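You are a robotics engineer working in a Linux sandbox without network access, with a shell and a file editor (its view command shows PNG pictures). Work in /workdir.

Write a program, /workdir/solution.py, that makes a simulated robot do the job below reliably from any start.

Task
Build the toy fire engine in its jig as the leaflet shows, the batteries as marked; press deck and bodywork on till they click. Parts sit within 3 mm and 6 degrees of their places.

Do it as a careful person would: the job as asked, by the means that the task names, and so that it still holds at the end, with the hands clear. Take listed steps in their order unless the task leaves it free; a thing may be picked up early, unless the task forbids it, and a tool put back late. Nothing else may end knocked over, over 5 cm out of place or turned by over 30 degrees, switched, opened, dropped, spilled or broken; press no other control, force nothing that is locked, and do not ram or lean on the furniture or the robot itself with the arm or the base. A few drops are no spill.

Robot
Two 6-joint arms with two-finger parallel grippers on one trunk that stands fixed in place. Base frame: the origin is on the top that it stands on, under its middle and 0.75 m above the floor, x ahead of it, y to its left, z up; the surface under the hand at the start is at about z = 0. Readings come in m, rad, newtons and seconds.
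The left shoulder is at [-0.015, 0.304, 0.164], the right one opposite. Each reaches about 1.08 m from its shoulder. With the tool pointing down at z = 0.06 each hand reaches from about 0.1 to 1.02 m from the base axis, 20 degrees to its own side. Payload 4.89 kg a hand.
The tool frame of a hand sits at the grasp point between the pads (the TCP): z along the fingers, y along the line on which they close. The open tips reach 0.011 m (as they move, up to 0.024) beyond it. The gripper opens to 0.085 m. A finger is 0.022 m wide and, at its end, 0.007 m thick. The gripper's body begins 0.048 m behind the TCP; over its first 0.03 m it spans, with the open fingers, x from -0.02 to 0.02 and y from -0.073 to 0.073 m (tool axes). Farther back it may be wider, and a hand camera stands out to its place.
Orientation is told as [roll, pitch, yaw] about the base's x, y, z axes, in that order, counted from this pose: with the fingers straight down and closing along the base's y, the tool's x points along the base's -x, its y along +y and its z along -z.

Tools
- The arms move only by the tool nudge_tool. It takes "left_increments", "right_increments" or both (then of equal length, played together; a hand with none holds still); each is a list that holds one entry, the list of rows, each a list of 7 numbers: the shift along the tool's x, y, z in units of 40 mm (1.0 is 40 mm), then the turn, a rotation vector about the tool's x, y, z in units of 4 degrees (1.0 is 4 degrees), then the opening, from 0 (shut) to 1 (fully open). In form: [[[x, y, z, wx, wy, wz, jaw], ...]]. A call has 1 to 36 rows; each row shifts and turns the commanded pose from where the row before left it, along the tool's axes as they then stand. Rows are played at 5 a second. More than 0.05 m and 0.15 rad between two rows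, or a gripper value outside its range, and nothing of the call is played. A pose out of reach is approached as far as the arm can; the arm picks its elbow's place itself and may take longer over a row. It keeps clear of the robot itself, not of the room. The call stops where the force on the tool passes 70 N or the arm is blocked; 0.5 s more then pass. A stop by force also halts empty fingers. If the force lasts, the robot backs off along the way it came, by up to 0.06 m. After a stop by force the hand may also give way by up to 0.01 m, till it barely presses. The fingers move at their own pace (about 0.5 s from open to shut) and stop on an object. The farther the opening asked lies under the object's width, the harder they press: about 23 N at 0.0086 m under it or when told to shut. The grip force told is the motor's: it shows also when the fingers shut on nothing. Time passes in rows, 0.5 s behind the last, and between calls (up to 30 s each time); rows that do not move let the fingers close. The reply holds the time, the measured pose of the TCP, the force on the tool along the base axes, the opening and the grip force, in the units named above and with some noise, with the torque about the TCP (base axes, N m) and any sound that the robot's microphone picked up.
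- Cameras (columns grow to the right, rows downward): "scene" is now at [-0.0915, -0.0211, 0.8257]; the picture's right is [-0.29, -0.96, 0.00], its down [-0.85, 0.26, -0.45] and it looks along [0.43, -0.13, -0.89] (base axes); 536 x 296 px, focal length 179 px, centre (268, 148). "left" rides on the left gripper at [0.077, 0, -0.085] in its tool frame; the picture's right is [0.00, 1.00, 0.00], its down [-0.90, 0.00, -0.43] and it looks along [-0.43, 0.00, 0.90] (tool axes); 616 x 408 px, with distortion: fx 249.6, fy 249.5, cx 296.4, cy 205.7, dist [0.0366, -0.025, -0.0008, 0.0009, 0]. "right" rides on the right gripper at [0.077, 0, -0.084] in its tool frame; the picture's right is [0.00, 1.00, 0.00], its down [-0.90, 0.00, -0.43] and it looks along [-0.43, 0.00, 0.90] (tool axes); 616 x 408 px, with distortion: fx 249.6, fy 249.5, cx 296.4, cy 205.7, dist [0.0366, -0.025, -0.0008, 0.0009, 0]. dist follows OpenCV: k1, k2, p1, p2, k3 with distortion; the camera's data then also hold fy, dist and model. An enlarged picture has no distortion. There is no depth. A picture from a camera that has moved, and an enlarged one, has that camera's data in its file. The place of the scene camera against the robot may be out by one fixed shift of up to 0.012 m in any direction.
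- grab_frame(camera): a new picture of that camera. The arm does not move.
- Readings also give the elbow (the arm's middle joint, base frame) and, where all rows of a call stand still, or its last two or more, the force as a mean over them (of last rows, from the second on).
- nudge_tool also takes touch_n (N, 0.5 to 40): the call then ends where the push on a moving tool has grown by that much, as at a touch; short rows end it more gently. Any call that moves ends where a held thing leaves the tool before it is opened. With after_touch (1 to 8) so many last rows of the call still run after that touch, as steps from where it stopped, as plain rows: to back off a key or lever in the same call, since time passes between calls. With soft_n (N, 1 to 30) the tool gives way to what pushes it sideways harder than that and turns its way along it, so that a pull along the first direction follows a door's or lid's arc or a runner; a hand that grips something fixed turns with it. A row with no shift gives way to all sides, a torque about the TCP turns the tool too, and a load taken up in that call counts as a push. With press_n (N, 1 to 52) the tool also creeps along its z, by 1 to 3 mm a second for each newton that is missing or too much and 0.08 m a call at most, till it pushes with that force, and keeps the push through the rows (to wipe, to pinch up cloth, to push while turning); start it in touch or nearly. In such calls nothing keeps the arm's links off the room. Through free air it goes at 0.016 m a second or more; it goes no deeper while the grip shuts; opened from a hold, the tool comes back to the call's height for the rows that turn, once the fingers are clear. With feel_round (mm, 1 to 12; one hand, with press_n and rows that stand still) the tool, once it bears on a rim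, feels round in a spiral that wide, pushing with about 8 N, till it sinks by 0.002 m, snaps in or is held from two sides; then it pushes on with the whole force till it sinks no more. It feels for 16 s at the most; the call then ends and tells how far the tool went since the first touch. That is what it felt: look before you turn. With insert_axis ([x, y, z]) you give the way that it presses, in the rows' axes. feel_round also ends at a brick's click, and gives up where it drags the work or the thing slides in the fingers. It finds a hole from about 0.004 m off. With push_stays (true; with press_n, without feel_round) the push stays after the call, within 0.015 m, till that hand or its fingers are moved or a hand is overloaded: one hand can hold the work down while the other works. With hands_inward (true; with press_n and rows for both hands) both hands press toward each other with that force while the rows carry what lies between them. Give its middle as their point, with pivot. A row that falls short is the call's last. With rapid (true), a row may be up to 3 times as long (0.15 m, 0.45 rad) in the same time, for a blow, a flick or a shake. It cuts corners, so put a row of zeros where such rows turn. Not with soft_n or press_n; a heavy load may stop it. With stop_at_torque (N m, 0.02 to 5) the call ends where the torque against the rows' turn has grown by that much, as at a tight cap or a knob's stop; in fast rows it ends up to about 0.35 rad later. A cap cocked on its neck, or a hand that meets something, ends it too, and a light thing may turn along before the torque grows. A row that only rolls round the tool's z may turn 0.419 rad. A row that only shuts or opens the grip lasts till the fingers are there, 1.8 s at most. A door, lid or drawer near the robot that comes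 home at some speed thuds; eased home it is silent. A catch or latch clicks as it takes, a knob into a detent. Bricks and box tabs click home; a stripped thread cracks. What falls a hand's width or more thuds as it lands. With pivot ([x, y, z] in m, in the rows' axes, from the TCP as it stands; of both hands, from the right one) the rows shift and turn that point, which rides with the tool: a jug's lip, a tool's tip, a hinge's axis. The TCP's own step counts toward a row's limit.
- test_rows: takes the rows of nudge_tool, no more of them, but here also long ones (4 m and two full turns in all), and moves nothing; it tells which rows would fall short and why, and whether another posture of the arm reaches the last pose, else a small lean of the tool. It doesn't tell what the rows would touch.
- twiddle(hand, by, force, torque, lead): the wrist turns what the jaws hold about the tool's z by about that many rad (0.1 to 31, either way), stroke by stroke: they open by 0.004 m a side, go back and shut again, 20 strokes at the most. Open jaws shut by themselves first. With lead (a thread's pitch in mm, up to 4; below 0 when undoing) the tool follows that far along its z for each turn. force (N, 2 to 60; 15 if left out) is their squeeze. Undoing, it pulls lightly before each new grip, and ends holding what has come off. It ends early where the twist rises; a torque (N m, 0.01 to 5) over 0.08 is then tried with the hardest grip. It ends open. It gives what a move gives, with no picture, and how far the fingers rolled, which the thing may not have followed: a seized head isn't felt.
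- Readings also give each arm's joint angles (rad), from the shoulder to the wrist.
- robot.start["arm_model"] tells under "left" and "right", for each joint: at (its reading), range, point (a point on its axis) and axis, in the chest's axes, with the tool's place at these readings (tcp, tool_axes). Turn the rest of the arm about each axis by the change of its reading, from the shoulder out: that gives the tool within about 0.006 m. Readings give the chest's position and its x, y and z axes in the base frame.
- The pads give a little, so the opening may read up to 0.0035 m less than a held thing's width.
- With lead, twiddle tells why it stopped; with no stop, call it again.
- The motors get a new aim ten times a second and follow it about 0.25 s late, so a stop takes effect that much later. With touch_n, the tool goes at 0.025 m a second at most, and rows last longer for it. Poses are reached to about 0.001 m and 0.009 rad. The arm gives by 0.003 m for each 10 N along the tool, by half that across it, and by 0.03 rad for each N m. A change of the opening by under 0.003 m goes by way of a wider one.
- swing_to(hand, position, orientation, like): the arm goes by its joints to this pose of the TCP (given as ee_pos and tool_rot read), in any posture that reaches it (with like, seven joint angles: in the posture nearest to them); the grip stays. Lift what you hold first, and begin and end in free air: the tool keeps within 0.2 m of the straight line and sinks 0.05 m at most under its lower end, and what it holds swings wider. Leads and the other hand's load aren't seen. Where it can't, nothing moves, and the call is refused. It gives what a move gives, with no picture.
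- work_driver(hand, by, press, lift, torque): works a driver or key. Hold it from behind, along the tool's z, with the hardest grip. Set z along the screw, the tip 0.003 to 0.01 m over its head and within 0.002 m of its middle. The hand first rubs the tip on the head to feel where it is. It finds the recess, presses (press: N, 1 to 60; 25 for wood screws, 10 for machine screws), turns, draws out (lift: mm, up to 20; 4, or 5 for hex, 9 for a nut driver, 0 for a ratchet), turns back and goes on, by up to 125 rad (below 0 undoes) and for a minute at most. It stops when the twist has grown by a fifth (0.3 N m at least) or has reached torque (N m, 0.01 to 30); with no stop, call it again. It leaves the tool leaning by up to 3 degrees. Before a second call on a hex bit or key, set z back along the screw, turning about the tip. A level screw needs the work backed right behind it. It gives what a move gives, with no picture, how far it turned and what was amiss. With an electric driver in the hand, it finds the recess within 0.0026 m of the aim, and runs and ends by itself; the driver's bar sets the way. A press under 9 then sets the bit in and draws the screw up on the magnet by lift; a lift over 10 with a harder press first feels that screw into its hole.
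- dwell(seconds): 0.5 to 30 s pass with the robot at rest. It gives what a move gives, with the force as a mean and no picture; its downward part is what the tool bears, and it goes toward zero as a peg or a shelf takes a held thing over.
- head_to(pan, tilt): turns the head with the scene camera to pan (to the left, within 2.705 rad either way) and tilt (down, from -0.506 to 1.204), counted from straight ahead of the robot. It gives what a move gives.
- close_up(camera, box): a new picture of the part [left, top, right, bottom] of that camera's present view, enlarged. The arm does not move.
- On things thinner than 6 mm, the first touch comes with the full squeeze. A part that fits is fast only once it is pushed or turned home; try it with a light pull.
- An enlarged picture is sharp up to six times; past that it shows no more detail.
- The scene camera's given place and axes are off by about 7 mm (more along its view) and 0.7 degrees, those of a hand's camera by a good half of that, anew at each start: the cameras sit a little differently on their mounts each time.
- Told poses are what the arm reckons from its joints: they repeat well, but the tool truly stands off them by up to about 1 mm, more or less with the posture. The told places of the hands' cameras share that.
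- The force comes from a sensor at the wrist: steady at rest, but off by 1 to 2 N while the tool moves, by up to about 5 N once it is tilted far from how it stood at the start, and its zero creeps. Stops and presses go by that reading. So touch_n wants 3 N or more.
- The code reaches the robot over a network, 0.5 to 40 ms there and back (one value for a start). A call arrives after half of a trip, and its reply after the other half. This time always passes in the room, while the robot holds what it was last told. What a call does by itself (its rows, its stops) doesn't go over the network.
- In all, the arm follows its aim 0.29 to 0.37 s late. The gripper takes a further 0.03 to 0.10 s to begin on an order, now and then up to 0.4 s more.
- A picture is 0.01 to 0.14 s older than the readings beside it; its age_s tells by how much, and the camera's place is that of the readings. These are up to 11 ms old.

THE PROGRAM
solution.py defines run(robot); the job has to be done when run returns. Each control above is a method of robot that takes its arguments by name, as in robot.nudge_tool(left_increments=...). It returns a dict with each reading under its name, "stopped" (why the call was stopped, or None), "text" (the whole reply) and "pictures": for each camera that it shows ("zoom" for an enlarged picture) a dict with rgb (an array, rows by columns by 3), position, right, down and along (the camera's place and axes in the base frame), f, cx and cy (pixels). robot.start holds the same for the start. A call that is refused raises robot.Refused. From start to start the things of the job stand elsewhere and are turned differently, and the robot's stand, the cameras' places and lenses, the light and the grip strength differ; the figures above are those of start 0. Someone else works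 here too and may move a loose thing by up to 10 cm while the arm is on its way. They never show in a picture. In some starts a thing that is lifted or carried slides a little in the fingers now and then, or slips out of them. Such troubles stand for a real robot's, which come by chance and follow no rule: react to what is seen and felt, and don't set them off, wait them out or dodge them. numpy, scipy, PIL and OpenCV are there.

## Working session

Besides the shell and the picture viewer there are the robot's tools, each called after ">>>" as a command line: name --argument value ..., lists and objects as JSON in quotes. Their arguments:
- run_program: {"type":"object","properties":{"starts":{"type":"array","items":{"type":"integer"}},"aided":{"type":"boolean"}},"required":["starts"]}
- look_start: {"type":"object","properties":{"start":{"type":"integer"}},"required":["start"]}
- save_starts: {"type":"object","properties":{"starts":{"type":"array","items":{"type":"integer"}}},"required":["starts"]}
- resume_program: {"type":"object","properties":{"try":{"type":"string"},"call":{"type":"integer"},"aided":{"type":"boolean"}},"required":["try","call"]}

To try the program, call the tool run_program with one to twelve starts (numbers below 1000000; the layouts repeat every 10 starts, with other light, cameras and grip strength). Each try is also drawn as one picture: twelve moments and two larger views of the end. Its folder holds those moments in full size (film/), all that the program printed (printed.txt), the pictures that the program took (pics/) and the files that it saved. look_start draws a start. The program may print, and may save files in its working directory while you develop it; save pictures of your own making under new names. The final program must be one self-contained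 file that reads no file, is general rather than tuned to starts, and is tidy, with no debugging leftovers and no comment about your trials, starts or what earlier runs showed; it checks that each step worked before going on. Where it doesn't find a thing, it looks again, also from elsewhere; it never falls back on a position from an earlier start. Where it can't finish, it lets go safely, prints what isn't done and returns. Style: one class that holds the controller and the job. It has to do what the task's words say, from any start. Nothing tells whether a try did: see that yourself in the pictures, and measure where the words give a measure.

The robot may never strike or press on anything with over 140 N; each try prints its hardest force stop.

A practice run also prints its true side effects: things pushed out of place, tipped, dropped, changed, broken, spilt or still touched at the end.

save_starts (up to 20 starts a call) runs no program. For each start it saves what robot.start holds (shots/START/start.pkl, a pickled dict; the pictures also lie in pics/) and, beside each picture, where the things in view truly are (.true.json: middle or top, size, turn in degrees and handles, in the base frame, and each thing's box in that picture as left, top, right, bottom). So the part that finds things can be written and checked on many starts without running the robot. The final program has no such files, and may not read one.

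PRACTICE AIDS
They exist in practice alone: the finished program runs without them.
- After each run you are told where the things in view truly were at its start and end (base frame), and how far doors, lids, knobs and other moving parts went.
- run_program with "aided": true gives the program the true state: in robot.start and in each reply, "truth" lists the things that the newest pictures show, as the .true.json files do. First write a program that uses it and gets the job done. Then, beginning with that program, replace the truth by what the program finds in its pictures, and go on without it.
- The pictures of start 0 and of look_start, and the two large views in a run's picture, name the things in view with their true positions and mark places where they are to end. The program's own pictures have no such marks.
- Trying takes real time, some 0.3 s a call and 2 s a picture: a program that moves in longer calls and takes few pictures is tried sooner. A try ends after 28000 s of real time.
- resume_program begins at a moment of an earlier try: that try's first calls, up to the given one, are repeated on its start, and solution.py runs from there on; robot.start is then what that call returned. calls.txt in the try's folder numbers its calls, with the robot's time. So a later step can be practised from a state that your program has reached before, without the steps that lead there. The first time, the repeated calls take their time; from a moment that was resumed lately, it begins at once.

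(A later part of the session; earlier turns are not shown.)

>>> run_program --starts '[240,241,242,243,244,245,246,247,248,249]' --aided false

```text
start 240: the program ran to its end; ended at 690 s after 448 calls; force stops 0; side effects: none; picture: runs/047_start240/film.png
truly, at the start (base frame, m): chassis middle [0.155, 0.008, 0.015], turned 69.0 degrees; wheel axle middle [0.243, 0.228, 0.022], turned -3.0 degrees; wheel axle middle [0.35, 0.201, 0.022], turned -94.0 degrees; wheel axle middle [0.387, -0.299, 0.022], turned 50.0 degrees; drive gearbox middle [0.09, -0.241, 0.011], turned -31.0 degrees; penlight battery middle [0.447, -0.113, 0.012], turned 1.0 degrees; penlight battery middle [0.449, -0.159, 0.012], turned 1.0 degrees; bench seat middle [0.425, -0.448, 0.017], turned 2.0 degrees; hose reel middle [0.466, -0.288, 0.01], turned -73.0 degrees; hose reel middle [0.283, -0.052, 0.01], turned 94.0 degrees; deck middle [0.154, -0.565, 0.018], turned -4.0 degrees; cab middle [0.395, -0.755, 0.029], turned 7.0 degrees; light bar middle [0.515, -0.542, 0.008], turned -149.0 degrees; tank body middle [0.365, -0.592, 0.029], turned 88.0 degrees; turntable middle [0.456, -0.381, 0.012], turned -90.0 degrees; ladder middle [0.45, -0.59, 0.006], turned -98.0 degrees
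truly, at the end (base frame, m): chassis middle [0.275, -0.28, 0.037], turned -90.0 degrees; wheel axle middle [0.275, -0.38, 0.034], turned -90.0 degrees; wheel axle middle [0.275, -0.239, 0.034], turned -90.0 degrees; wheel axle middle [0.276, -0.166, 0.034], turned 90.0 degrees; penlight battery middle [0.29, -0.203, 0.033], turned -90.0 degrees; penlight battery middle [0.261, -0.203, 0.033], turned 90.0 degrees; bench seat middle [0.275, -0.368, 0.076], turned -90.0 degrees; hose reel middle [0.261, -0.169, 0.062], turned -43.0 degrees; hose reel middle [0.29, -0.169, 0.062], turned 63.0 degrees; deck middle [0.275, -0.283, 0.049], turned -90.0 degrees; cab middle [0.275, -0.379, 0.081], turned -90.0 degrees; light bar middle [0.275, -0.392, 0.112], turned -90.0 degrees; tank body middle [0.275, -0.273, 0.081], turned -90.0 degrees; turntable middle [0.276, -0.223, 0.108], turned -90.0 degrees; ladder middle [0.275, -0.291, 0.116], turned -91.0 degrees; carton of ladders middle [0.65, -0.72, 0.055], turned -92.0 degrees
The fire engine is built.

start 241: the program ran to its end; ended at 759 s after 475 calls; force stops 0; side effects: none; picture: runs/047_start241/film.png
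truly, at the start (base frame, m): chassis middle [0.243, 0.03, 0.015], turned -92.0 degrees; wheel axle middle [0.407, 0.214, 0.022], turned 132.0 degrees; wheel axle middle [0.065, -0.119, 0.022], turned 117.0 degrees; wheel axle middle [0.164, -0.221, 0.022], turned -177.0 degrees; drive gearbox middle [0.365, -0.238, 0.011], turned -97.0 degrees; penlight battery middle [0.439, -0.085, 0.012], turned 2.0 degrees; penlight battery middle [0.441, -0.131, 0.012], turned 2.0 degrees; bench seat middle [0.164, -0.115, 0.017], turned -45.0 degrees; hose reel middle [0.321, -0.098, 0.01], turned -9.0 degrees; hose reel middle [0.342, -0.382, 0.01], turned 64.0 degrees; deck middle [0.171, -0.688, 0.018], turned -48.0 degrees; cab middle [0.353, -0.702, 0.029], turned 52.0 degrees; light bar middle [0.104, -0.288, 0.008], turned 31.0 degrees; tank body middle [0.365, -0.492, 0.029], turned 92.0 degrees; turntable middle [0.404, -0.345, 0.012], turned 131.0 degrees; ladder middle [0.48, -0.621, 0.006], turned -68.0 degrees
truly, at the end (base frame, m): chassis middle [0.275, -0.28, 0.037], turned -90.0 degrees; wheel axle middle [0.275, -0.166, 0.034], turned 90.0 degrees; wheel axle middle [0.275, -0.38, 0.034], turned 90.0 degrees; wheel axle middle [0.275, -0.238, 0.034], turned 90.0 degrees; drive gearbox middle [0.275, -0.309, 0.037], turned -90.0 degrees; bench seat middle [0.275, -0.368, 0.076], turned -90.0 degrees; hose reel middle [0.29, -0.168, 0.062], turned -70.0 degrees; hose reel middle [0.261, -0.168, 0.062], turned 34.0 degrees; deck middle [0.275, -0.283, 0.049], turned -90.0 degrees; cab middle [0.275, -0.379, 0.081], turned -90.0 degrees; light bar middle [0.275, -0.392, 0.112], turned 89.0 degrees; tank body middle [0.275, -0.273, 0.081], turned -90.0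 degrees; turntable middle [0.275, -0.223, 0.108], turned -89.0 degrees; ladder middle [0.275, -0.291, 0.116], turned -90.0 degrees; carton of ladders middle [0.65, -0.72, 0.055], turned -92.0 degrees; leaflet middle [0.612, -0.277, 0.133], turned -90.0 degrees
The fire engine is built.

start 242: the program ran to its end; ended at 628 s after 439 calls; force stops 0; side effects: none; picture: runs/047_start242/film.png
truly, at the start (base frame, m): chassis middle [0.112, -0.178, 0.015], turned 42.0 degrees; wheel axle middle [0.372, -0.436, 0.022], turned -143.0 degrees; wheel axle middle [0.486, -0.217, 0.022], turned -164.0 degrees; drive gearbox middle [0.419, -0.566, 0.011], turned 105.0 degrees; penlight battery middle [0.468, -0.415, 0.012], turned -8.0 degrees; penlight battery middle [0.462, -0.461, 0.012], turned -8.0 degrees; bench seat middle [0.484, -0.734, 0.017], turned 84.0 degrees; hose reel middle [0.454, -0.314, 0.01], turned -12.0 degrees; hose reel middle [0.487, -0.838, 0.01], turned 109.0 degrees; cab middle [0.353, -0.982, 0.029], turned -103.0 degrees; light bar middle [0.489, -0.621, 0.008], turned 113.0 degrees; tank body middle [0.274, -0.823, 0.029], turned -123.0 degrees; turntable middle [0.353, -0.685, 0.012], turned 16.0 degrees; ladder middle [0.414, -0.833, 0.006], turned -97.0 degrees; carton of shafts middle [0.655, 0.06, 0.045], turned -93.0 degrees; battery rest middle [0.465, -0.438, 0.004], turned -98.0 degrees
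truly, at the end (base frame, m): chassis middle [0.274, -0.579, 0.037], turned -90.0 degrees; wheel axle middle [0.275, -0.537, 0.034], turned 90.0 degrees; wheel axle middle [0.274, -0.679, 0.034], turned -90.0 degrees; wheel axle middle [0.275, -0.465, 0.034], turned 90.0 degrees; penlight battery middle [0.289, -0.502, 0.033], turned -90.0 degrees; penlight battery middle [0.261, -0.502, 0.033], turned 90.0 degrees; bench seat middle [0.274, -0.667, 0.076], turned -89.0 degrees; hose reel middle [0.289, -0.469, 0.062], turned -44.0 degrees; hose reel middle [0.26, -0.468, 0.062], turned 138.0 degrees; deck middle [0.274, -0.582, 0.049], turned -90.0 degrees; cab middle [0.275, -0.678, 0.081], turned -90.0 degrees; light bar middle [0.275, -0.691, 0.112], turned 90.0 degrees; tank body middle [0.274, -0.572, 0.081], turned -90.0 degrees; turntable middle [0.274, -0.522, 0.108], turned -90.0 degrees; ladder middle [0.274, -0.59, 0.116], turned -90.0 degrees; leaflet middle [0.629, -0.58, 0.133], turned -90.0 degrees
The fire engine is built.

start 243: the program ran to its end; ended at 780 s after 506 calls; force stops 0; side effects: none; picture: runs/047_start243/film.png
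truly, at the start (base frame, m): chassis middle [0.262, 0.386, 0.015], turned -82.0 degrees; wheel axle middle [0.509, 0.48, 0.022], turned 18.0 degrees; wheel axle middle [0.041, 0.25, 0.022], turned -146.0 degrees; wheel axle middle [0.061, 0.125, 0.022], turned 77.0 degrees; drive gearbox middle [0.376, 0.102, 0.011], turned -89.0 degrees; penlight battery middle [0.463, 0.204, 0.012], turned 8.0 degrees; penlight battery middle [0.47, 0.158, 0.012], turned 8.0 degrees; hose reel middle [0.555, 0.275, 0.01], turned 172.0 degrees; hose reel middle [0.521, -0.338, 0.01], turned 98.0 degrees; deck middle [0.223, -0.346, 0.018], turned -106.0 degrees; cab middle [0.479, -0.456, 0.029], turned -49.0 degrees; light bar middle [0.29, -0.167, 0.008], turned -95.0 degrees; tank body middle [0.428, -0.225, 0.029], turned -79.0 degrees; turntable middle [0.192, -0.033, 0.012], turned -40.0 degrees; ladder middle [0.42, -0.1, 0.006], turned -169.0 degrees; battery rest middle [0.466, 0.181, 0.004], turned -82.0 degrees
truly, at the end (base frame, m): chassis middle [0.275, 0.021, 0.037], turned -90.0 degrees; wheel axle middle [0.275, 0.062, 0.034], turned 90.0 degrees; wheel axle middle [0.275, -0.08, 0.034], turned -90.0 degrees; wheel axle middle [0.275, 0.135, 0.034], turned 90.0 degrees; drive gearbox middle [0.275, -0.008, 0.037], turned -90.0 degrees; penlight battery middle [0.289, 0.098, 0.033], turned -90.0 degrees; penlight battery middle [0.261, 0.097, 0.033], turned 90.0 degrees; bench seat middle [0.275, -0.068, 0.076], turned -90.0 degrees; hose reel middle [0.26, 0.131, 0.062], turned 173.0 degrees; hose reel middle [0.289, 0.131, 0.062], turned 128.0 degrees; deck middle [0.275, 0.018, 0.049], turned -90.0 degrees; cab middle [0.275, -0.078, 0.081], turned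 -90.0 degrees; light bar middle [0.275, -0.091, 0.112], turned -90.0 degrees; tank body middle [0.275, 0.028, 0.081], turned -90.0 degrees; turntable middle [0.274, 0.078, 0.108], turned -90.0 degrees; ladder middle [0.274, 0.01, 0.116], turned -90.0 degrees
The fire engine is built.

start 244: the program ran to its end; ended at 713 s after 479 calls; force stops 0; side effects: none; picture: runs/047_start244/film.png
truly, at the start (base frame, m): chassis middle [0.178, 0.112, 0.015], turned 78.0 degrees; wheel axle middle [0.259, 0.176, 0.022], turned -12.0 degrees; wheel axle middle [0.453, 0.227, 0.022], turned -55.0 degrees; wheel axle middle [0.374, -0.092, 0.022], turned 177.0 degrees; drive gearbox middle [0.16, -0.119, 0.011], turned 85.0 degrees; penlight battery middle [0.46, -0.107, 0.012], turned -6.0 degrees; penlight battery middle [0.455, -0.153, 0.012], turned -6.0 degrees; bench seat middle [0.468, -0.616, 0.017], turned 167.0 degrees; hose reel middle [0.46, 0.018, 0.01], turned 165.0 degrees; deck middle [0.354, -0.63, 0.018], turned -84.0 degrees; cab middle [0.413, -0.356, 0.029], turned 37.0 degrees; light bar middle [0.384, -0.273, 0.008], turned -99.0 degrees; turntable middle [0.446, -0.713, 0.012], turned -110.0 degrees; ladder middle [0.488, -0.383, 0.006], turned -90.0 degrees; battery rest middle [0.458, -0.13, 0.004], turned -96.0 degrees; leaflet middle [0.63, -0.27, 0.133], turned -89.0 degrees
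truly, at the end (base frame, m): chassis middle [0.276, -0.281, 0.037], turned -90.0 degrees; wheel axle middle [0.275, -0.239, 0.034], turned -90.0 degrees; wheel axle middle [0.277, -0.167, 0.034], turned -90.0 degrees; wheel axle middle [0.276, -0.38, 0.034], turned 90.0 degrees; penlight battery middle [0.262, -0.204, 0.033], turned 90.0 degrees; penlight battery middle [0.291, -0.203, 0.033], turned -90.0 degrees; hose reel middle [0.262, -0.17, 0.062], turned -176.0 degrees; hose reel middle [0.291, -0.17, 0.062], turned 135.0 degrees; deck middle [0.276, -0.284, 0.049], turned -90.0 degrees; cab middle [0.275, -0.38, 0.081], turned -90.0 degrees; light bar middle [0.275, -0.393, 0.112], turned -90.0 degrees; tank body middle [0.276, -0.274, 0.081], turned -90.0 degrees; turntable middle [0.276, -0.224, 0.108], turned -90.0 degrees; ladder middle [0.275, -0.292, 0.116], turned -91.0 degrees; carton of ladders middle [0.65, -0.72, 0.055], turned -92.0 degrees; leaflet middle [0.63, -0.27, 0.133], turned -89.0 degrees
The fire engine is built.

start 245: the program ran to its end; ended at 740 s after 486 calls; force stops 0; side effects: none; picture: runs/047_start245/film.png
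truly, at the start (base frame, m): chassis middle [0.21, 0.343, 0.015], turned 70.0 degrees; wheel axle middle [0.343, 0.608, 0.024], turned -149.0 degrees; wheel axle middle [0.461, 0.58, 0.022], turned -89.0 degrees; wheel axle middle [0.404, 0.414, 0.024], turned 6.0 degrees; drive gearbox middle [0.349, 0.257, 0.011], turned 109.0 degrees; penlight battery middle [0.433, 0.257, 0.012], turned -5.0 degrees; penlight battery middle [0.429, 0.211, 0.012], turned -5.0 degrees; bench seat middle [0.381, 0.087, 0.017], turned 38.0 degrees; hose reel middle [0.434, 0.013, 0.01], turned -74.0 degrees; hose reel middle [0.202, -0.033, 0.01], turned -51.0 degrees; deck middle [0.129, -0.143, 0.018], turned -93.0 degrees; cab middle [0.293, -0.369, 0.029], turned -83.0 degrees; light bar middle [0.188, 0.176, 0.008], turned 83.0 degrees; tank body middle [0.289, -0.166, 0.029], turned -118.0 degrees; turntable middle [0.51, -0.176, 0.012], turned 180.0 degrees; ladder middle [0.41, -0.137, 0.006], turned -72.0 degrees
truly, at the end (base frame, m): chassis middle [0.275, 0.119, 0.037], turned -90.0 degrees; wheel axle middle [0.276, 0.161, 0.034], turned 90.0 degrees; wheel axle middle [0.276, 0.019, 0.034], turned 90.0 degrees; wheel axle middle [0.274, 0.233, 0.034], turned 91.0 degrees; hose reel middle [0.29, 0.23, 0.062], turned -43.0 degrees; hose reel middle [0.261, 0.23, 0.062], turned -51.0 degrees; deck middle [0.275, 0.116, 0.049], turned -90.0 degrees; cab middle [0.276, 0.02, 0.081], turned -90.0 degrees; light bar middle [0.276, 0.007, 0.112], turned 91.0 degrees; tank body middle [0.275, 0.126, 0.081], turned -90.0 degrees; turntable middle [0.275, 0.176, 0.108], turned -87.0 degrees; ladder middle [0.278, 0.108, 0.116], turned -88.0 degrees; carton of wheels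 middle [0.64, 0.54, 0.075], turned -89.0 degrees; wheel rest middle [0.364, 0.502, 0.005], turned -94.0 degrees; carton of shafts middle [0.655, 0.76, 0.045], turned -93.0 degrees
The fire engine is built.

start 246: the program ran to its end; ended at 682 s after 456 calls; force stops 0; side effects: none; picture: runs/047_start246/film.png
truly, at the start (base frame, m): chassis middle [0.164, -0.119, 0.015], turned 68.0 degrees; wheel axle middle [0.488, 0.113, 0.022], turned 67.0 degrees; wheel axle middle [0.22, 0.107, 0.022], turned 79.0 degrees; wheel axle middle [0.461, -0.002, 0.022], turned 170.0 degrees; drive gearbox middle [0.355, -0.168, 0.011], turned -82.0 degrees; penlight battery middle [0.467, -0.139, 0.012], turned -3.0 degrees; penlight battery middle [0.465, -0.185, 0.012], turned -3.0 degrees; bench seat middle [0.459, -0.37, 0.017], turned -60.0 degrees; hose reel middle [0.401, -0.331, 0.01], turned -103.0 degrees; hose reel middle [0.342, -0.305, 0.01], turned -19.0 degrees; deck middle [0.252, -0.614, 0.018], turned 86.0 degrees; cab middle [0.148, -0.607, 0.029], turned 67.0 degrees; light bar middle [0.48, -0.46, 0.008], turned -131.0 degrees; tank body middle [0.381, -0.585, 0.029], turned 47.0 degrees; turntable middle [0.408, -0.459, 0.012], turned 139.0 degrees; ladder middle [0.191, -0.378, 0.006], turned 84.0 degrees
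truly, at the end (base frame, m): chassis middle [0.275, -0.28, 0.037], turned -90.0 degrees; wheel axle middle [0.274, -0.167, 0.034], turned 90.0 degrees; wheel axle middle [0.275, -0.238, 0.034], turned 90.0 degrees; wheel axle middle [0.275, -0.38, 0.034], turned 90.0 degrees; drive gearbox middle [0.275, -0.309, 0.037], turned -90.0 degrees; penlight battery middle [0.29, -0.202, 0.033], turned -90.0 degrees; penlight battery middle [0.261, -0.203, 0.033], turned 91.0 degrees; bench seat middle [0.276, -0.368, 0.076], turned -90.0 degrees; hose reel middle [0.289, -0.169, 0.062], turned -72.0 degrees; hose reel middle [0.26, -0.17, 0.062], turned -18.0 degrees; deck middle [0.275, -0.283, 0.049], turned -90.0 degrees; cab middle [0.276, -0.379, 0.081], turned -89.0 degrees; light bar middle [0.276, -0.392, 0.112], turned -89.0 degrees; tank body middle [0.275, -0.273, 0.081], turned -90.0 degrees; turntable middle [0.275, -0.223, 0.108], turned -90.0 degrees; ladder middle [0.275, -0.291, 0.116], turned -89.0 degrees
The fire engine is built.

start 247: the program ran to its end; ended at 765 s after 473 calls; force stops 0; side effects: none; picture: runs/047_start247/film.png
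truly, at the start (base frame, m): chassis middle [0.136, -0.215, 0.015], turned -11.0 degrees; wheel axle middle [0.201, -0.012, 0.022], turned 58.0 degrees; wheel axle middle [0.438, -0.011, 0.022], turned -118.0 degrees; wheel axle middle [0.349, -0.255, 0.024], turned -5.0 degrees; drive gearbox middle [0.478, -0.157, 0.011], turned 119.0 degrees; penlight battery middle [0.43, -0.41, 0.012], turned 24.0 degrees; penlight battery middle [0.448, -0.452, 0.012], turned 24.0 degrees; bench seat middle [0.204, -0.525, 0.017], turned -10.0 degrees; hose reel middle [0.518, -0.729, 0.01], turned 25.0 degrees; hose reel middle [0.208, -0.703, 0.01], turned 167.0 degrees; deck middle [0.092, -0.666, 0.018], turned 103.0 degrees; cab middle [0.395, -0.604, 0.029], turned -176.0 degrees; light bar middle [0.414, -0.331, 0.008], turned -78.0 degrees; tank body middle [0.359, -0.746, 0.029], turned -61.0 degrees; turntable middle [0.46, -0.747, 0.012], turned 69.0 degrees; ladder middle [0.277, -0.912, 0.006], turned -22.0 degrees
truly, at the end (base frame, m): chassis middle [0.275, -0.48, 0.037], turned -90.0 degrees; wheel axle middle [0.275, -0.438, 0.034], turned -90.0 degrees; wheel axle middle [0.276, -0.58, 0.034], turned 90.0 degrees; wheel axle middle [0.276, -0.366, 0.034], turned -90.0 degrees; drive gearbox middle [0.276, -0.509, 0.037], turned -90.0 degrees; penlight battery middle [0.289, -0.402, 0.033], turned -90.0 degrees; penlight battery middle [0.262, -0.402, 0.033], turned 90.0 degrees; hose reel middle [0.261, -0.369, 0.062], turned 174.0 degrees; hose reel middle [0.29, -0.369, 0.062], turned -133.0 degrees; deck middle [0.275, -0.483, 0.049], turned -90.0 degrees; cab middle [0.275, -0.579, 0.081], turned -90.0 degrees; light bar middle [0.275, -0.592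, 0.112], turned -90.0 degrees; tank body middle [0.275, -0.473, 0.081], turned -90.0 degrees; turntable middle [0.275, -0.423, 0.108], turned -90.0 degrees; ladder middle [0.275, -0.491, 0.116], turned -90.0 degrees; leaflet middle [0.607, -0.473, 0.133], turned -92.0 degrees
The fire engine is built.

start 248: the program ran to its end; ended at 810 s after 494 calls; force stops 0; side effects: none; picture: runs/047_start248/film.png
truly, at the start (base frame, m): chassis middle [0.165, 0.004, 0.015], turned 82.0 degrees; wheel axle middle [0.232, 0.224, 0.022], turned -89.0 degrees; wheel axle middle [0.313, -0.027, 0.024], turned 160.0 degrees; wheel axle middle [0.491, 0.124, 0.022], turned -141.0 degrees; drive gearbox middle [0.368, -0.178, 0.011], turned -76.0 degrees; penlight battery middle [0.47, -0.147, 0.012], turned 12.0 degrees; penlight battery middle [0.48, -0.192, 0.012], turned 12.0 degrees; bench seat middle [0.196, -0.243, 0.017], turned 90.0 degrees; hose reel middle [0.43, -0.33, 0.01], turned -117.0 degrees; hose reel middle [0.404, -0.084, 0.01], turned -11.0 degrees; deck middle [0.147, -0.622, 0.018], turned 134.0 degrees; light bar middle [0.355, -0.293, 0.008], turned -44.0 degrees; tank body middle [0.522, -0.508, 0.029], turned 2.0 degrees; turntable middle [0.381, -0.407, 0.012], turned 173.0 degrees; ladder middle [0.113, -0.272, 0.006], turned 112.0 degrees; leaflet middle [0.624, -0.21, 0.133], turned -91.0 degrees
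truly, at the end (base frame, m): chassis middle [0.275, -0.281, 0.037], turned -90.0 degrees; wheel axle middle [0.275, -0.167, 0.034], turned -90.0 degrees; wheel axle middle [0.275, -0.381, 0.034], turned 90.0 degrees; wheel axle middle [0.275, -0.238, 0.034], turned -90.0 degrees; drive gearbox middle [0.275, -0.31, 0.037], turned -90.0 degrees; penlight battery middle [0.26, -0.204, 0.033], turned 90.0 degrees; penlight battery middle [0.289, -0.203, 0.033], turned -90.0 degrees; bench seat middle [0.275, -0.369, 0.076], turned -90.0 degrees; hose reel middle [0.289, -0.17, 0.062], turned -86.0 degrees; hose reel middle [0.26, -0.169, 0.062], turned -11.0 degrees; deck middle [0.275, -0.284, 0.049], turned -90.0 degrees; cab middle [0.275, -0.38, 0.081], turned -90.0 degrees; light bar middle [0.275, -0.393, 0.112], turned -90.0 degrees; tank body middle [0.275, -0.274, 0.081], turned -90.0 degrees; turntable middle [0.275, -0.224, 0.108], turned -90.0 degrees; ladder middle [0.275, -0.292, 0.116], turned -90.0 degrees
The fire engine is built.

start 249: the program ran to its end; ended at 673 s after 434 calls; force stops 0; side effects: none; picture: runs/047_start249/film.png
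truly, at the start (base frame, m): chassis middle [0.097, -0.224, 0.015], turned -150.0 degrees; wheel axle middle [0.309, -0.108, 0.022], turned 96.0 degrees; wheel axle middle [0.47, -0.197, 0.022], turned 60.0 degrees; wheel axle middle [0.23, -0.313, 0.022], turned -40.0 degrees; drive gearbox middle [0.385, -0.518, 0.011], turned -101.0 degrees; penlight battery middle [0.472, -0.393, 0.012], turned 3.0 degrees; penlight battery middle [0.475, -0.439, 0.012], turned 3.0 degrees; bench seat middle [0.511, -0.29, 0.017], turned 159.0 degrees; hose reel middle [0.149, -0.598, 0.01], turned -118.0 degrees; hose reel middle [0.345, -0.709, 0.01], turned -9.0 degrees; deck middle [0.255, -0.876, 0.018], turned -89.0 degrees; cab middle [0.446, -0.997, 0.029], turned 155.0 degrees; tank body middle [0.344, -0.863, 0.029], turned -90.0 degrees; turntable middle [0.479, -0.593, 0.012], turned -69.0 degrees; ladder middle [0.483, -0.866, 0.006], turned -145.0 degrees; carton of wheels middle [0.64, -0.16, 0.075], turned -89.0 degrees
truly, at the end (base frame, m): chassis middle [0.275, -0.58, 0.037], turned -90.0 degrees; wheel axle middle [0.275, -0.538, 0.034], turned -90.0 degrees; wheel axle middle [0.275, -0.467, 0.034], turned -90.0 degrees; wheel axle middle [0.275, -0.68, 0.034], turned -90.0 degrees; drive gearbox middle [0.274, -0.609, 0.037], turned -90.0 degrees; penlight battery middle [0.289, -0.503, 0.033], turned -91.0 degrees; penlight battery middle [0.261, -0.504, 0.033], turned 90.0 degrees; bench seat middle [0.275, -0.668, 0.076], turned -90.0 degrees; hose reel middle [0.26, -0.47, 0.062], turned -58.0 degrees; hose reel middle [0.289, -0.47, 0.062], turned -9.0 degrees; deck middle [0.275, -0.583, 0.049], turned -90.0 degrees; cab middle [0.275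, -0.679, 0.081], turned -90.0 degrees; light bar middle [0.275, -0.693, 0.112], turned -90.0 degrees; tank body middle [0.275, -0.573, 0.081], turned -90.0 degrees; turntable middle [0.275, -0.524, 0.108], turned -90.0 degrees; ladder middle [0.274, -0.592, 0.116], turned -90.0 degrees
The fire engine is built.
```

```bash
cd /workdir; cmp solution.py final_v4.py && echo same; ls runs | tail -15; grep -c grab_frame runs/047_start24*/calls.txt; cat /tmp/mont.py
```

```text
same
046_start236
046_start237
046_start238
046_start239
047_start240
047_start241
047_start242
047_start243
047_start244
047_start245
047_start246
047_start247
047_start248
047_start249
state_000.pkl
runs/047_start240/calls.txt:9
runs/047_start241/calls.txt:12
runs/047_start242/calls.txt:9
runs/047_start243/calls.txt:14
runs/047_start244/calls.txt:12
runs/047_start245/calls.txt:12
runs/047_start246/calls.txt:6
runs/047_start247/calls.txt:6
runs/047_start248/calls.txt:9
runs/047_start249/calls.txt:6
import sys,glob,cv2,numpy as np,os
d=sys.argv[1]; a=float(sys.argv[2]); b=float(sys.argv[3]); out=sys.argv[4]
fs=sorted(f for f in glob.glob(d+'/pics/*.png') if 'zoom' in f)
fs=fs[int(a*len(fs)):int(b*len(fs))]
ims=[]
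for f in fs:
    im=cv2.resize(cv2.imread(f),(210,140)); cv2.putText(im,os.path.basename(f)[:3],(2,14),0,.5,(0,255,255),1); ims.append(im)
while len(ims)%6: ims.append(np.zeros_like(ims[0]))
cv2.imwrite(out,np.vstack([np.hstack(ims[i:i+6]) for i in range(0,len(ims),6)]))
```

```bash
cd /workdir; for s in 240 241 242 243 244 245 246 247 248 249; do echo == $s; wc -l < runs/047_start$s/calls.txt; grep -n grab_frame runs/047_start$s/calls.txt | cut -c1-80 | tail -n +5; cat runs/047_start$s/printed.txt | tail -12; done; ls runs/047_start245
```

```text
== 240
448
32:32 44.3 s grab_frame
35:35 46.6 s grab_frame
49:49 101.3 s grab_frame
52:52 103.5 s grab_frame
55:55 105.7 s grab_frame
The fire engine is built.
== 241
475
32:32 45.0 s grab_frame
35:35 47.3 s grab_frame
59:59 132.0 s grab_frame
62:62 134.6 s grab_frame
65:65 136.6 s grab_frame
113:113 235.1 s grab_frame
118:118 253.6 s grab_frame
121:121 259.6 s grab_frame
The fire engine is built.
== 242
439
32:32 41.0 s grab_frame
35:35 43.6 s grab_frame
216:216 307.7 s grab_frame
219:219 309.7 s grab_frame
222:222 311.8 s grab_frame
The fire engine is built.
== 243
506
32:32 45.9 s grab_frame
51:51 79.5 s grab_frame
54:54 108.0 s grab_frame
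57:57 110.5 s grab_frame
60:60 113.2 s grab_frame
64:64 126.6 s grab_frame
67:67 129.1 s grab_frame
123:123 213.7 s grab_frame
126:126 215.8 s grab_frame
129:129 218.0 s grab_frame
The fire engine is built.
== 244
479
32:32 42.0 s grab_frame
35:35 44.3 s grab_frame
105:105 194.2 s grab_frame
108:108 196.4 s grab_frame
111:111 198.7 s grab_frame
343:343 513.7 s grab_frame
346:346 515.8 s grab_frame
349:349 517.9 s grab_frame
The fire engine is built.
== 245
486
32:32 46.1 s grab_frame
52:52 81.6 s grab_frame
225:225 350.6 s grab_frame
228:228 352.7 s grab_frame
231:231 354.8 s grab_frame
441:441 653.2 s grab_frame
444:444 655.4 s grab_frame
447:447 657.6 s grab_frame
The fire engine is built.
== 246
456
32:32 43.2 s grab_frame
35:35 45.5 s grab_frame
The fire engine is built.
== 247
473
32:32 42.8 s grab_frame
35:35 45.4 s grab_frame
The fire engine is built.
== 248
494
33:33 59.4 s grab_frame
36:36 61.7 s grab_frame
170:170 316.8 s grab_frame
173:173 318.9 s grab_frame
176:176 321.1 s grab_frame
The fire engine is built.
== 249
434
32:32 44.8 s grab_frame
35:35 47.6 s grab_frame
The fire engine is built.
calls.txt
film
film.png
pics
printed.txt
solution.py
```

```bash
cd /workdir; tail -5 runs/047_start245/calls.txt; ls runs/047_start245/film; ls dev; grep -n "def " solution.py
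```

```text
482 731.5 s nudge_tool
483 735.1 s nudge_tool
484 736.3 s nudge_tool
485 736.4 s test_rows
486 740.4 s nudge_tool
00_0s.png
01_28s.png
02_54s.png
03_112s.png
04_154s.png
05_193s.png
06_261s.png
07_324s.png
08_403s.png
09_501s.png
10_618s.png
11_740s.png
__pycache__
_all.py
b1.pkl
b1.py
ba.py
cal.py
cal5.pkl
cross.py
e1.py
env.py
exp_sh.py
f1.py
f2.py
harness.py
j1.py
jigfind.py
lay.py
lefts.png
mfit.py
mk.py
moved.py
o1.txt
o2.txt
photo.py
pk.py
pr.py
r1.pkl
r1.py
r2.py
r3.py
r4.py
rand.py
rand2.py
reach.py
rights.png
s1.py
s2.py
s3.py
s4.py
s5.py
s6.py
s7.py
s8.py
scenes.png
sh.py
sheet.py
show.py
stats.py
stats2.py
t1.py
t2.py
t3.py
t4.py
t5.py
t6.py
top.py
v.png
v1.png
vis0.py
w.py
why.py
why2.py
why3.py
why4.py
why5.py
world0.pkl
world1.pkl
world2.pkl
world3.pkl
world4.pkl
world5.pkl
world6.pkl
world7.pkl
world8.pkl
world9.pkl
xl.py
25:def pose(xyz=(0, 0, 0), turn=(0, 0, 0)):
32:def twist(six):
36:def flat(x=0., y=0., z=0., yaw=0.):
40:def moved(m, points):
44:def turn_of(m):
48:def yaw_of(m):
53:def wrap(angle):
57:def shifted(m, xyz):
61:def between(a, b, share):
67:def block(x0, x1, y0, y1, z0, z1, bevel=0., drop=None):
77:def rounded(x0, x1, y0, y1, z0, z1, c):
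84:def lathe(a, b, profile, axis='z', sides=24):
92:def peg(x, y, z0, z1, radius, tip=1.):
96:def mirrored(solid, x=False, y=False):
100:def along_edges(edges, spacing):
104:def convex(corners, colour):
117:def shape(*groups):
129:def middle_of(body, place):
133:def joined(scene):
139:def within(points, low, high):
143:def gap(points, scene, limit):
172:def chassis_solids():
191:def spot(x, y, z, radius):
248:def step(name, on, x, y, z, entry, click=False):
286:def is_long(kind):
290:def tidied(kind, place):
306:def misplaced(body, a, b):
313:def tone(rgb):
319:def as_view(picture, mount=np.eye(4), hidden_by=()):
336:def coarser(view, place, pixel):
346:def project(view, points):
351:def in_frame(view, pixels, border=3):
355:def cast(view, scene, pixels):
381:def visible_edges(view, body, place, others=(), spacing=4.):
411:def edge_profiles(view, edges, place, reach):
420:def edge_offsets(view, edges, place, reach):
431:def edge_slopes(view, edges, place, frame):
438:def search(view, body, place, spans, others=(), pivot=np.eye(4)):
455:def robust_step(slopes, offsets, weight, reach, spread, so_far):
465:def fit(views, body, place, spread, others=(), pivot=np.eye(4), pixels=(1., .5, .25)):
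485:def share_in_sight(view, body, place):
492:def sighted(view, body, place):
500:def solve_mount(seen, jig, doubt):
502:    def misfit(x):
542:def silhouette(view, scene, colours=None):
555:def hue_shares(view):
570:def sorted_by_hues(view):
575:def masked(view, scene):
581:def from_above(view, picture, height=0.):
589:def footprint(scene):
599:def stencil(kind, place):
612:def candidates(view, kind, known, zone, most=4):
640:def ranked(found, views, body, others):
643:    def evidence(place, quality):
650:def rungs_off(kind, place):
655:def recognise(view, kind, place, others=(), shift=12 * MM, all_ways=True):
661:    def refined(start, shift):
672:def crosswise(view, body, place, others):
682:def recognise_moved(view, kind, place, others, all_ways):
691:def relief(scene):
701:def sampled(picture, at):
705:def at_cells(grid, points):
709:def locate(views, kind, known, zone, swarm=500):
723:    def rest(points, xy):
729:    def agreement(points):
752:def settle(views, kind, place, others, pixels):
760:def best_fit(views, kind, guesses, others):
765:    def best_of(starts, *pixels):
776:def smoothed(cells, how, size):
780:def mat_in(views):
786:def fixtures(views, known, zone):
830:def other(hand):
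834:def base_of(hand):
838:def fingertip(width):
844:def gripper(width):
848:    def slab(x, *outline):
862:def under_tips(width):
868:def grips(width, tips, xs=(0,), ys=(0,), yaws=(0,), lean=50, cost=0.):
871:    def hold(x, y, yaw, tilt):
904:def pinches(width, across, *centres, depths=(6, 1, -3), yaws=(0,)):
931:def above_mat(tool, *widths):
935:def least_tilt(body, hold, width):
947:def column(radius, z0, z1, x=0, y=0):
962:def posture(hand, tools):
982:def to_segment(points, a, b):
990:def arm_allows(hand, tools, width=None):
1006:def shoulder_gap(hand, tools, load):
1012:def limbs_clear(hand, tools, scene):
1024:def laid_along(a, b):
1031:def arm_scene(hand, tool, width, upper=UPPER_ARM):
1040:def aside(hand, bearing):
1045:def viewpoint(target, distance, yaw, slant=0., toward=0.):
1053:def line(a, b, step=.04, turn=.13):
1059:def leg(a, b):
1063:def raised(tool, height):
1067:def backed(tool, height):
1074:def off_feet(points):
1082:def swing(hand, a, b, radius):
1104:def swept(tools, points):
1109:def shaft_gap(tool, width, height, scene):
1116:def way_out(hand, start, scene, width, load):
1136:def route(hand, start, goal, scene, width, load=STROKE.outline, sag=0.):
1163:def loose_part(kind, place, sure=False):
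1169:def fallen_over(part):
1173:def take_of(plan):
1178:def sway_of(kind):
1183:def sags_of(kind):
1190:def load_of(plan):
1200:    def __init__(self, robot):
1221:    def call(self, name, **arguments):
1230:    def tool(self, hand):
1234:    def width(self, hand):
1237:    def rows(self, hand, path):
1241:    def play(self, hand, path, still=0, **options):
1251:    def move(self, hand, goal, step=.03, **options):
1254:    def set_jaw(self, hand, width):
1258:    def reaches(self, hand, path):
1267:    def travel(self, hand, goal, opening=JAW, still=2):
1282:    def take_turn(self, hand):
1292:    def parking(self, hand):
1300:    def hands_for(self, point):
1306:    def assembly(self, jig=None):
1310:    def things(self, without=None):
1313:    def bench(self, without=None):
1317:    def room(self, hand, without=None):
1321:    def zone(self):
1326:    def lying(self, kind):
1329:    def missing(self, kind):
1333:    def forget(self, part):
1336:    def seat_of(self, step, jig=None):
1340:    def at_turn(self, step):
1351:    def frame(self, hand):
1357:    def close_up(self, hand, points, border=25 * MM):
1371:    def take_stand(self, hand, goal):
1377:    def overlook(self, x, y, height=.47):
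1385:    def look_round(self, points, count):
1402:    def identify(self, views, kind, count):
1418:    def search_for(self, kind, views, hints=()):
1444:    def find_jig(self):
1453:    def calibrate(self, hand):
1482:    def sweep(self, x, shift):
1487:    def survey(self):
1501:    def find_again(self, part):
1515:    def takes(self, part, choice):
1532:    def plan(self, takes, goal, entry):
1560:    def pick_room(self, plan):
1571:    def fits_goal(self, plan):
1577:    def carry_path(self, plan, start):
1587:    def direct_plan(self, part):
1592:    def free_spots(self, part):
1606:    def relay_plan(self, part, step):
1627:    def look_at(self, hand, part):
1642:    def holds(self, plan):
1645:    def let_go(self, plan, height):
1649:    def grasp(self, plan):
1673:    def pick(self, plan):
1689:    def lost(self, plan):
1698:    def carry(self, plan):
1712:    def set_down(self, plan, place):
1721:    def put_back(self, plan):
1733:    def engine_in(self, view, others):
1743:    def line_up(self, plan):
1768:    def push(self, hand, step, aim):
1784:    def ease_on(self, hand, step, aim):
1790:    def set_in(self, plan):
1807:    def not_fast(self):
1811:    def press(self, step, seat, top):
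1827:    def check(self, part):
1842:    def read_marks(self):
1853:            def upright_bar(x, y):
1867:    def relay(self, part):
1877:    def make_room(self, part):
1885:    def prepare(self):
1893:    def fit_in(self, plan):
1904:    def finish(self, part):
1919:    def put_on(self, step):
1941:    def secure(self):
1949:    def withdraw(self):
1959:    def build(self):
1975:def run(robot):
```

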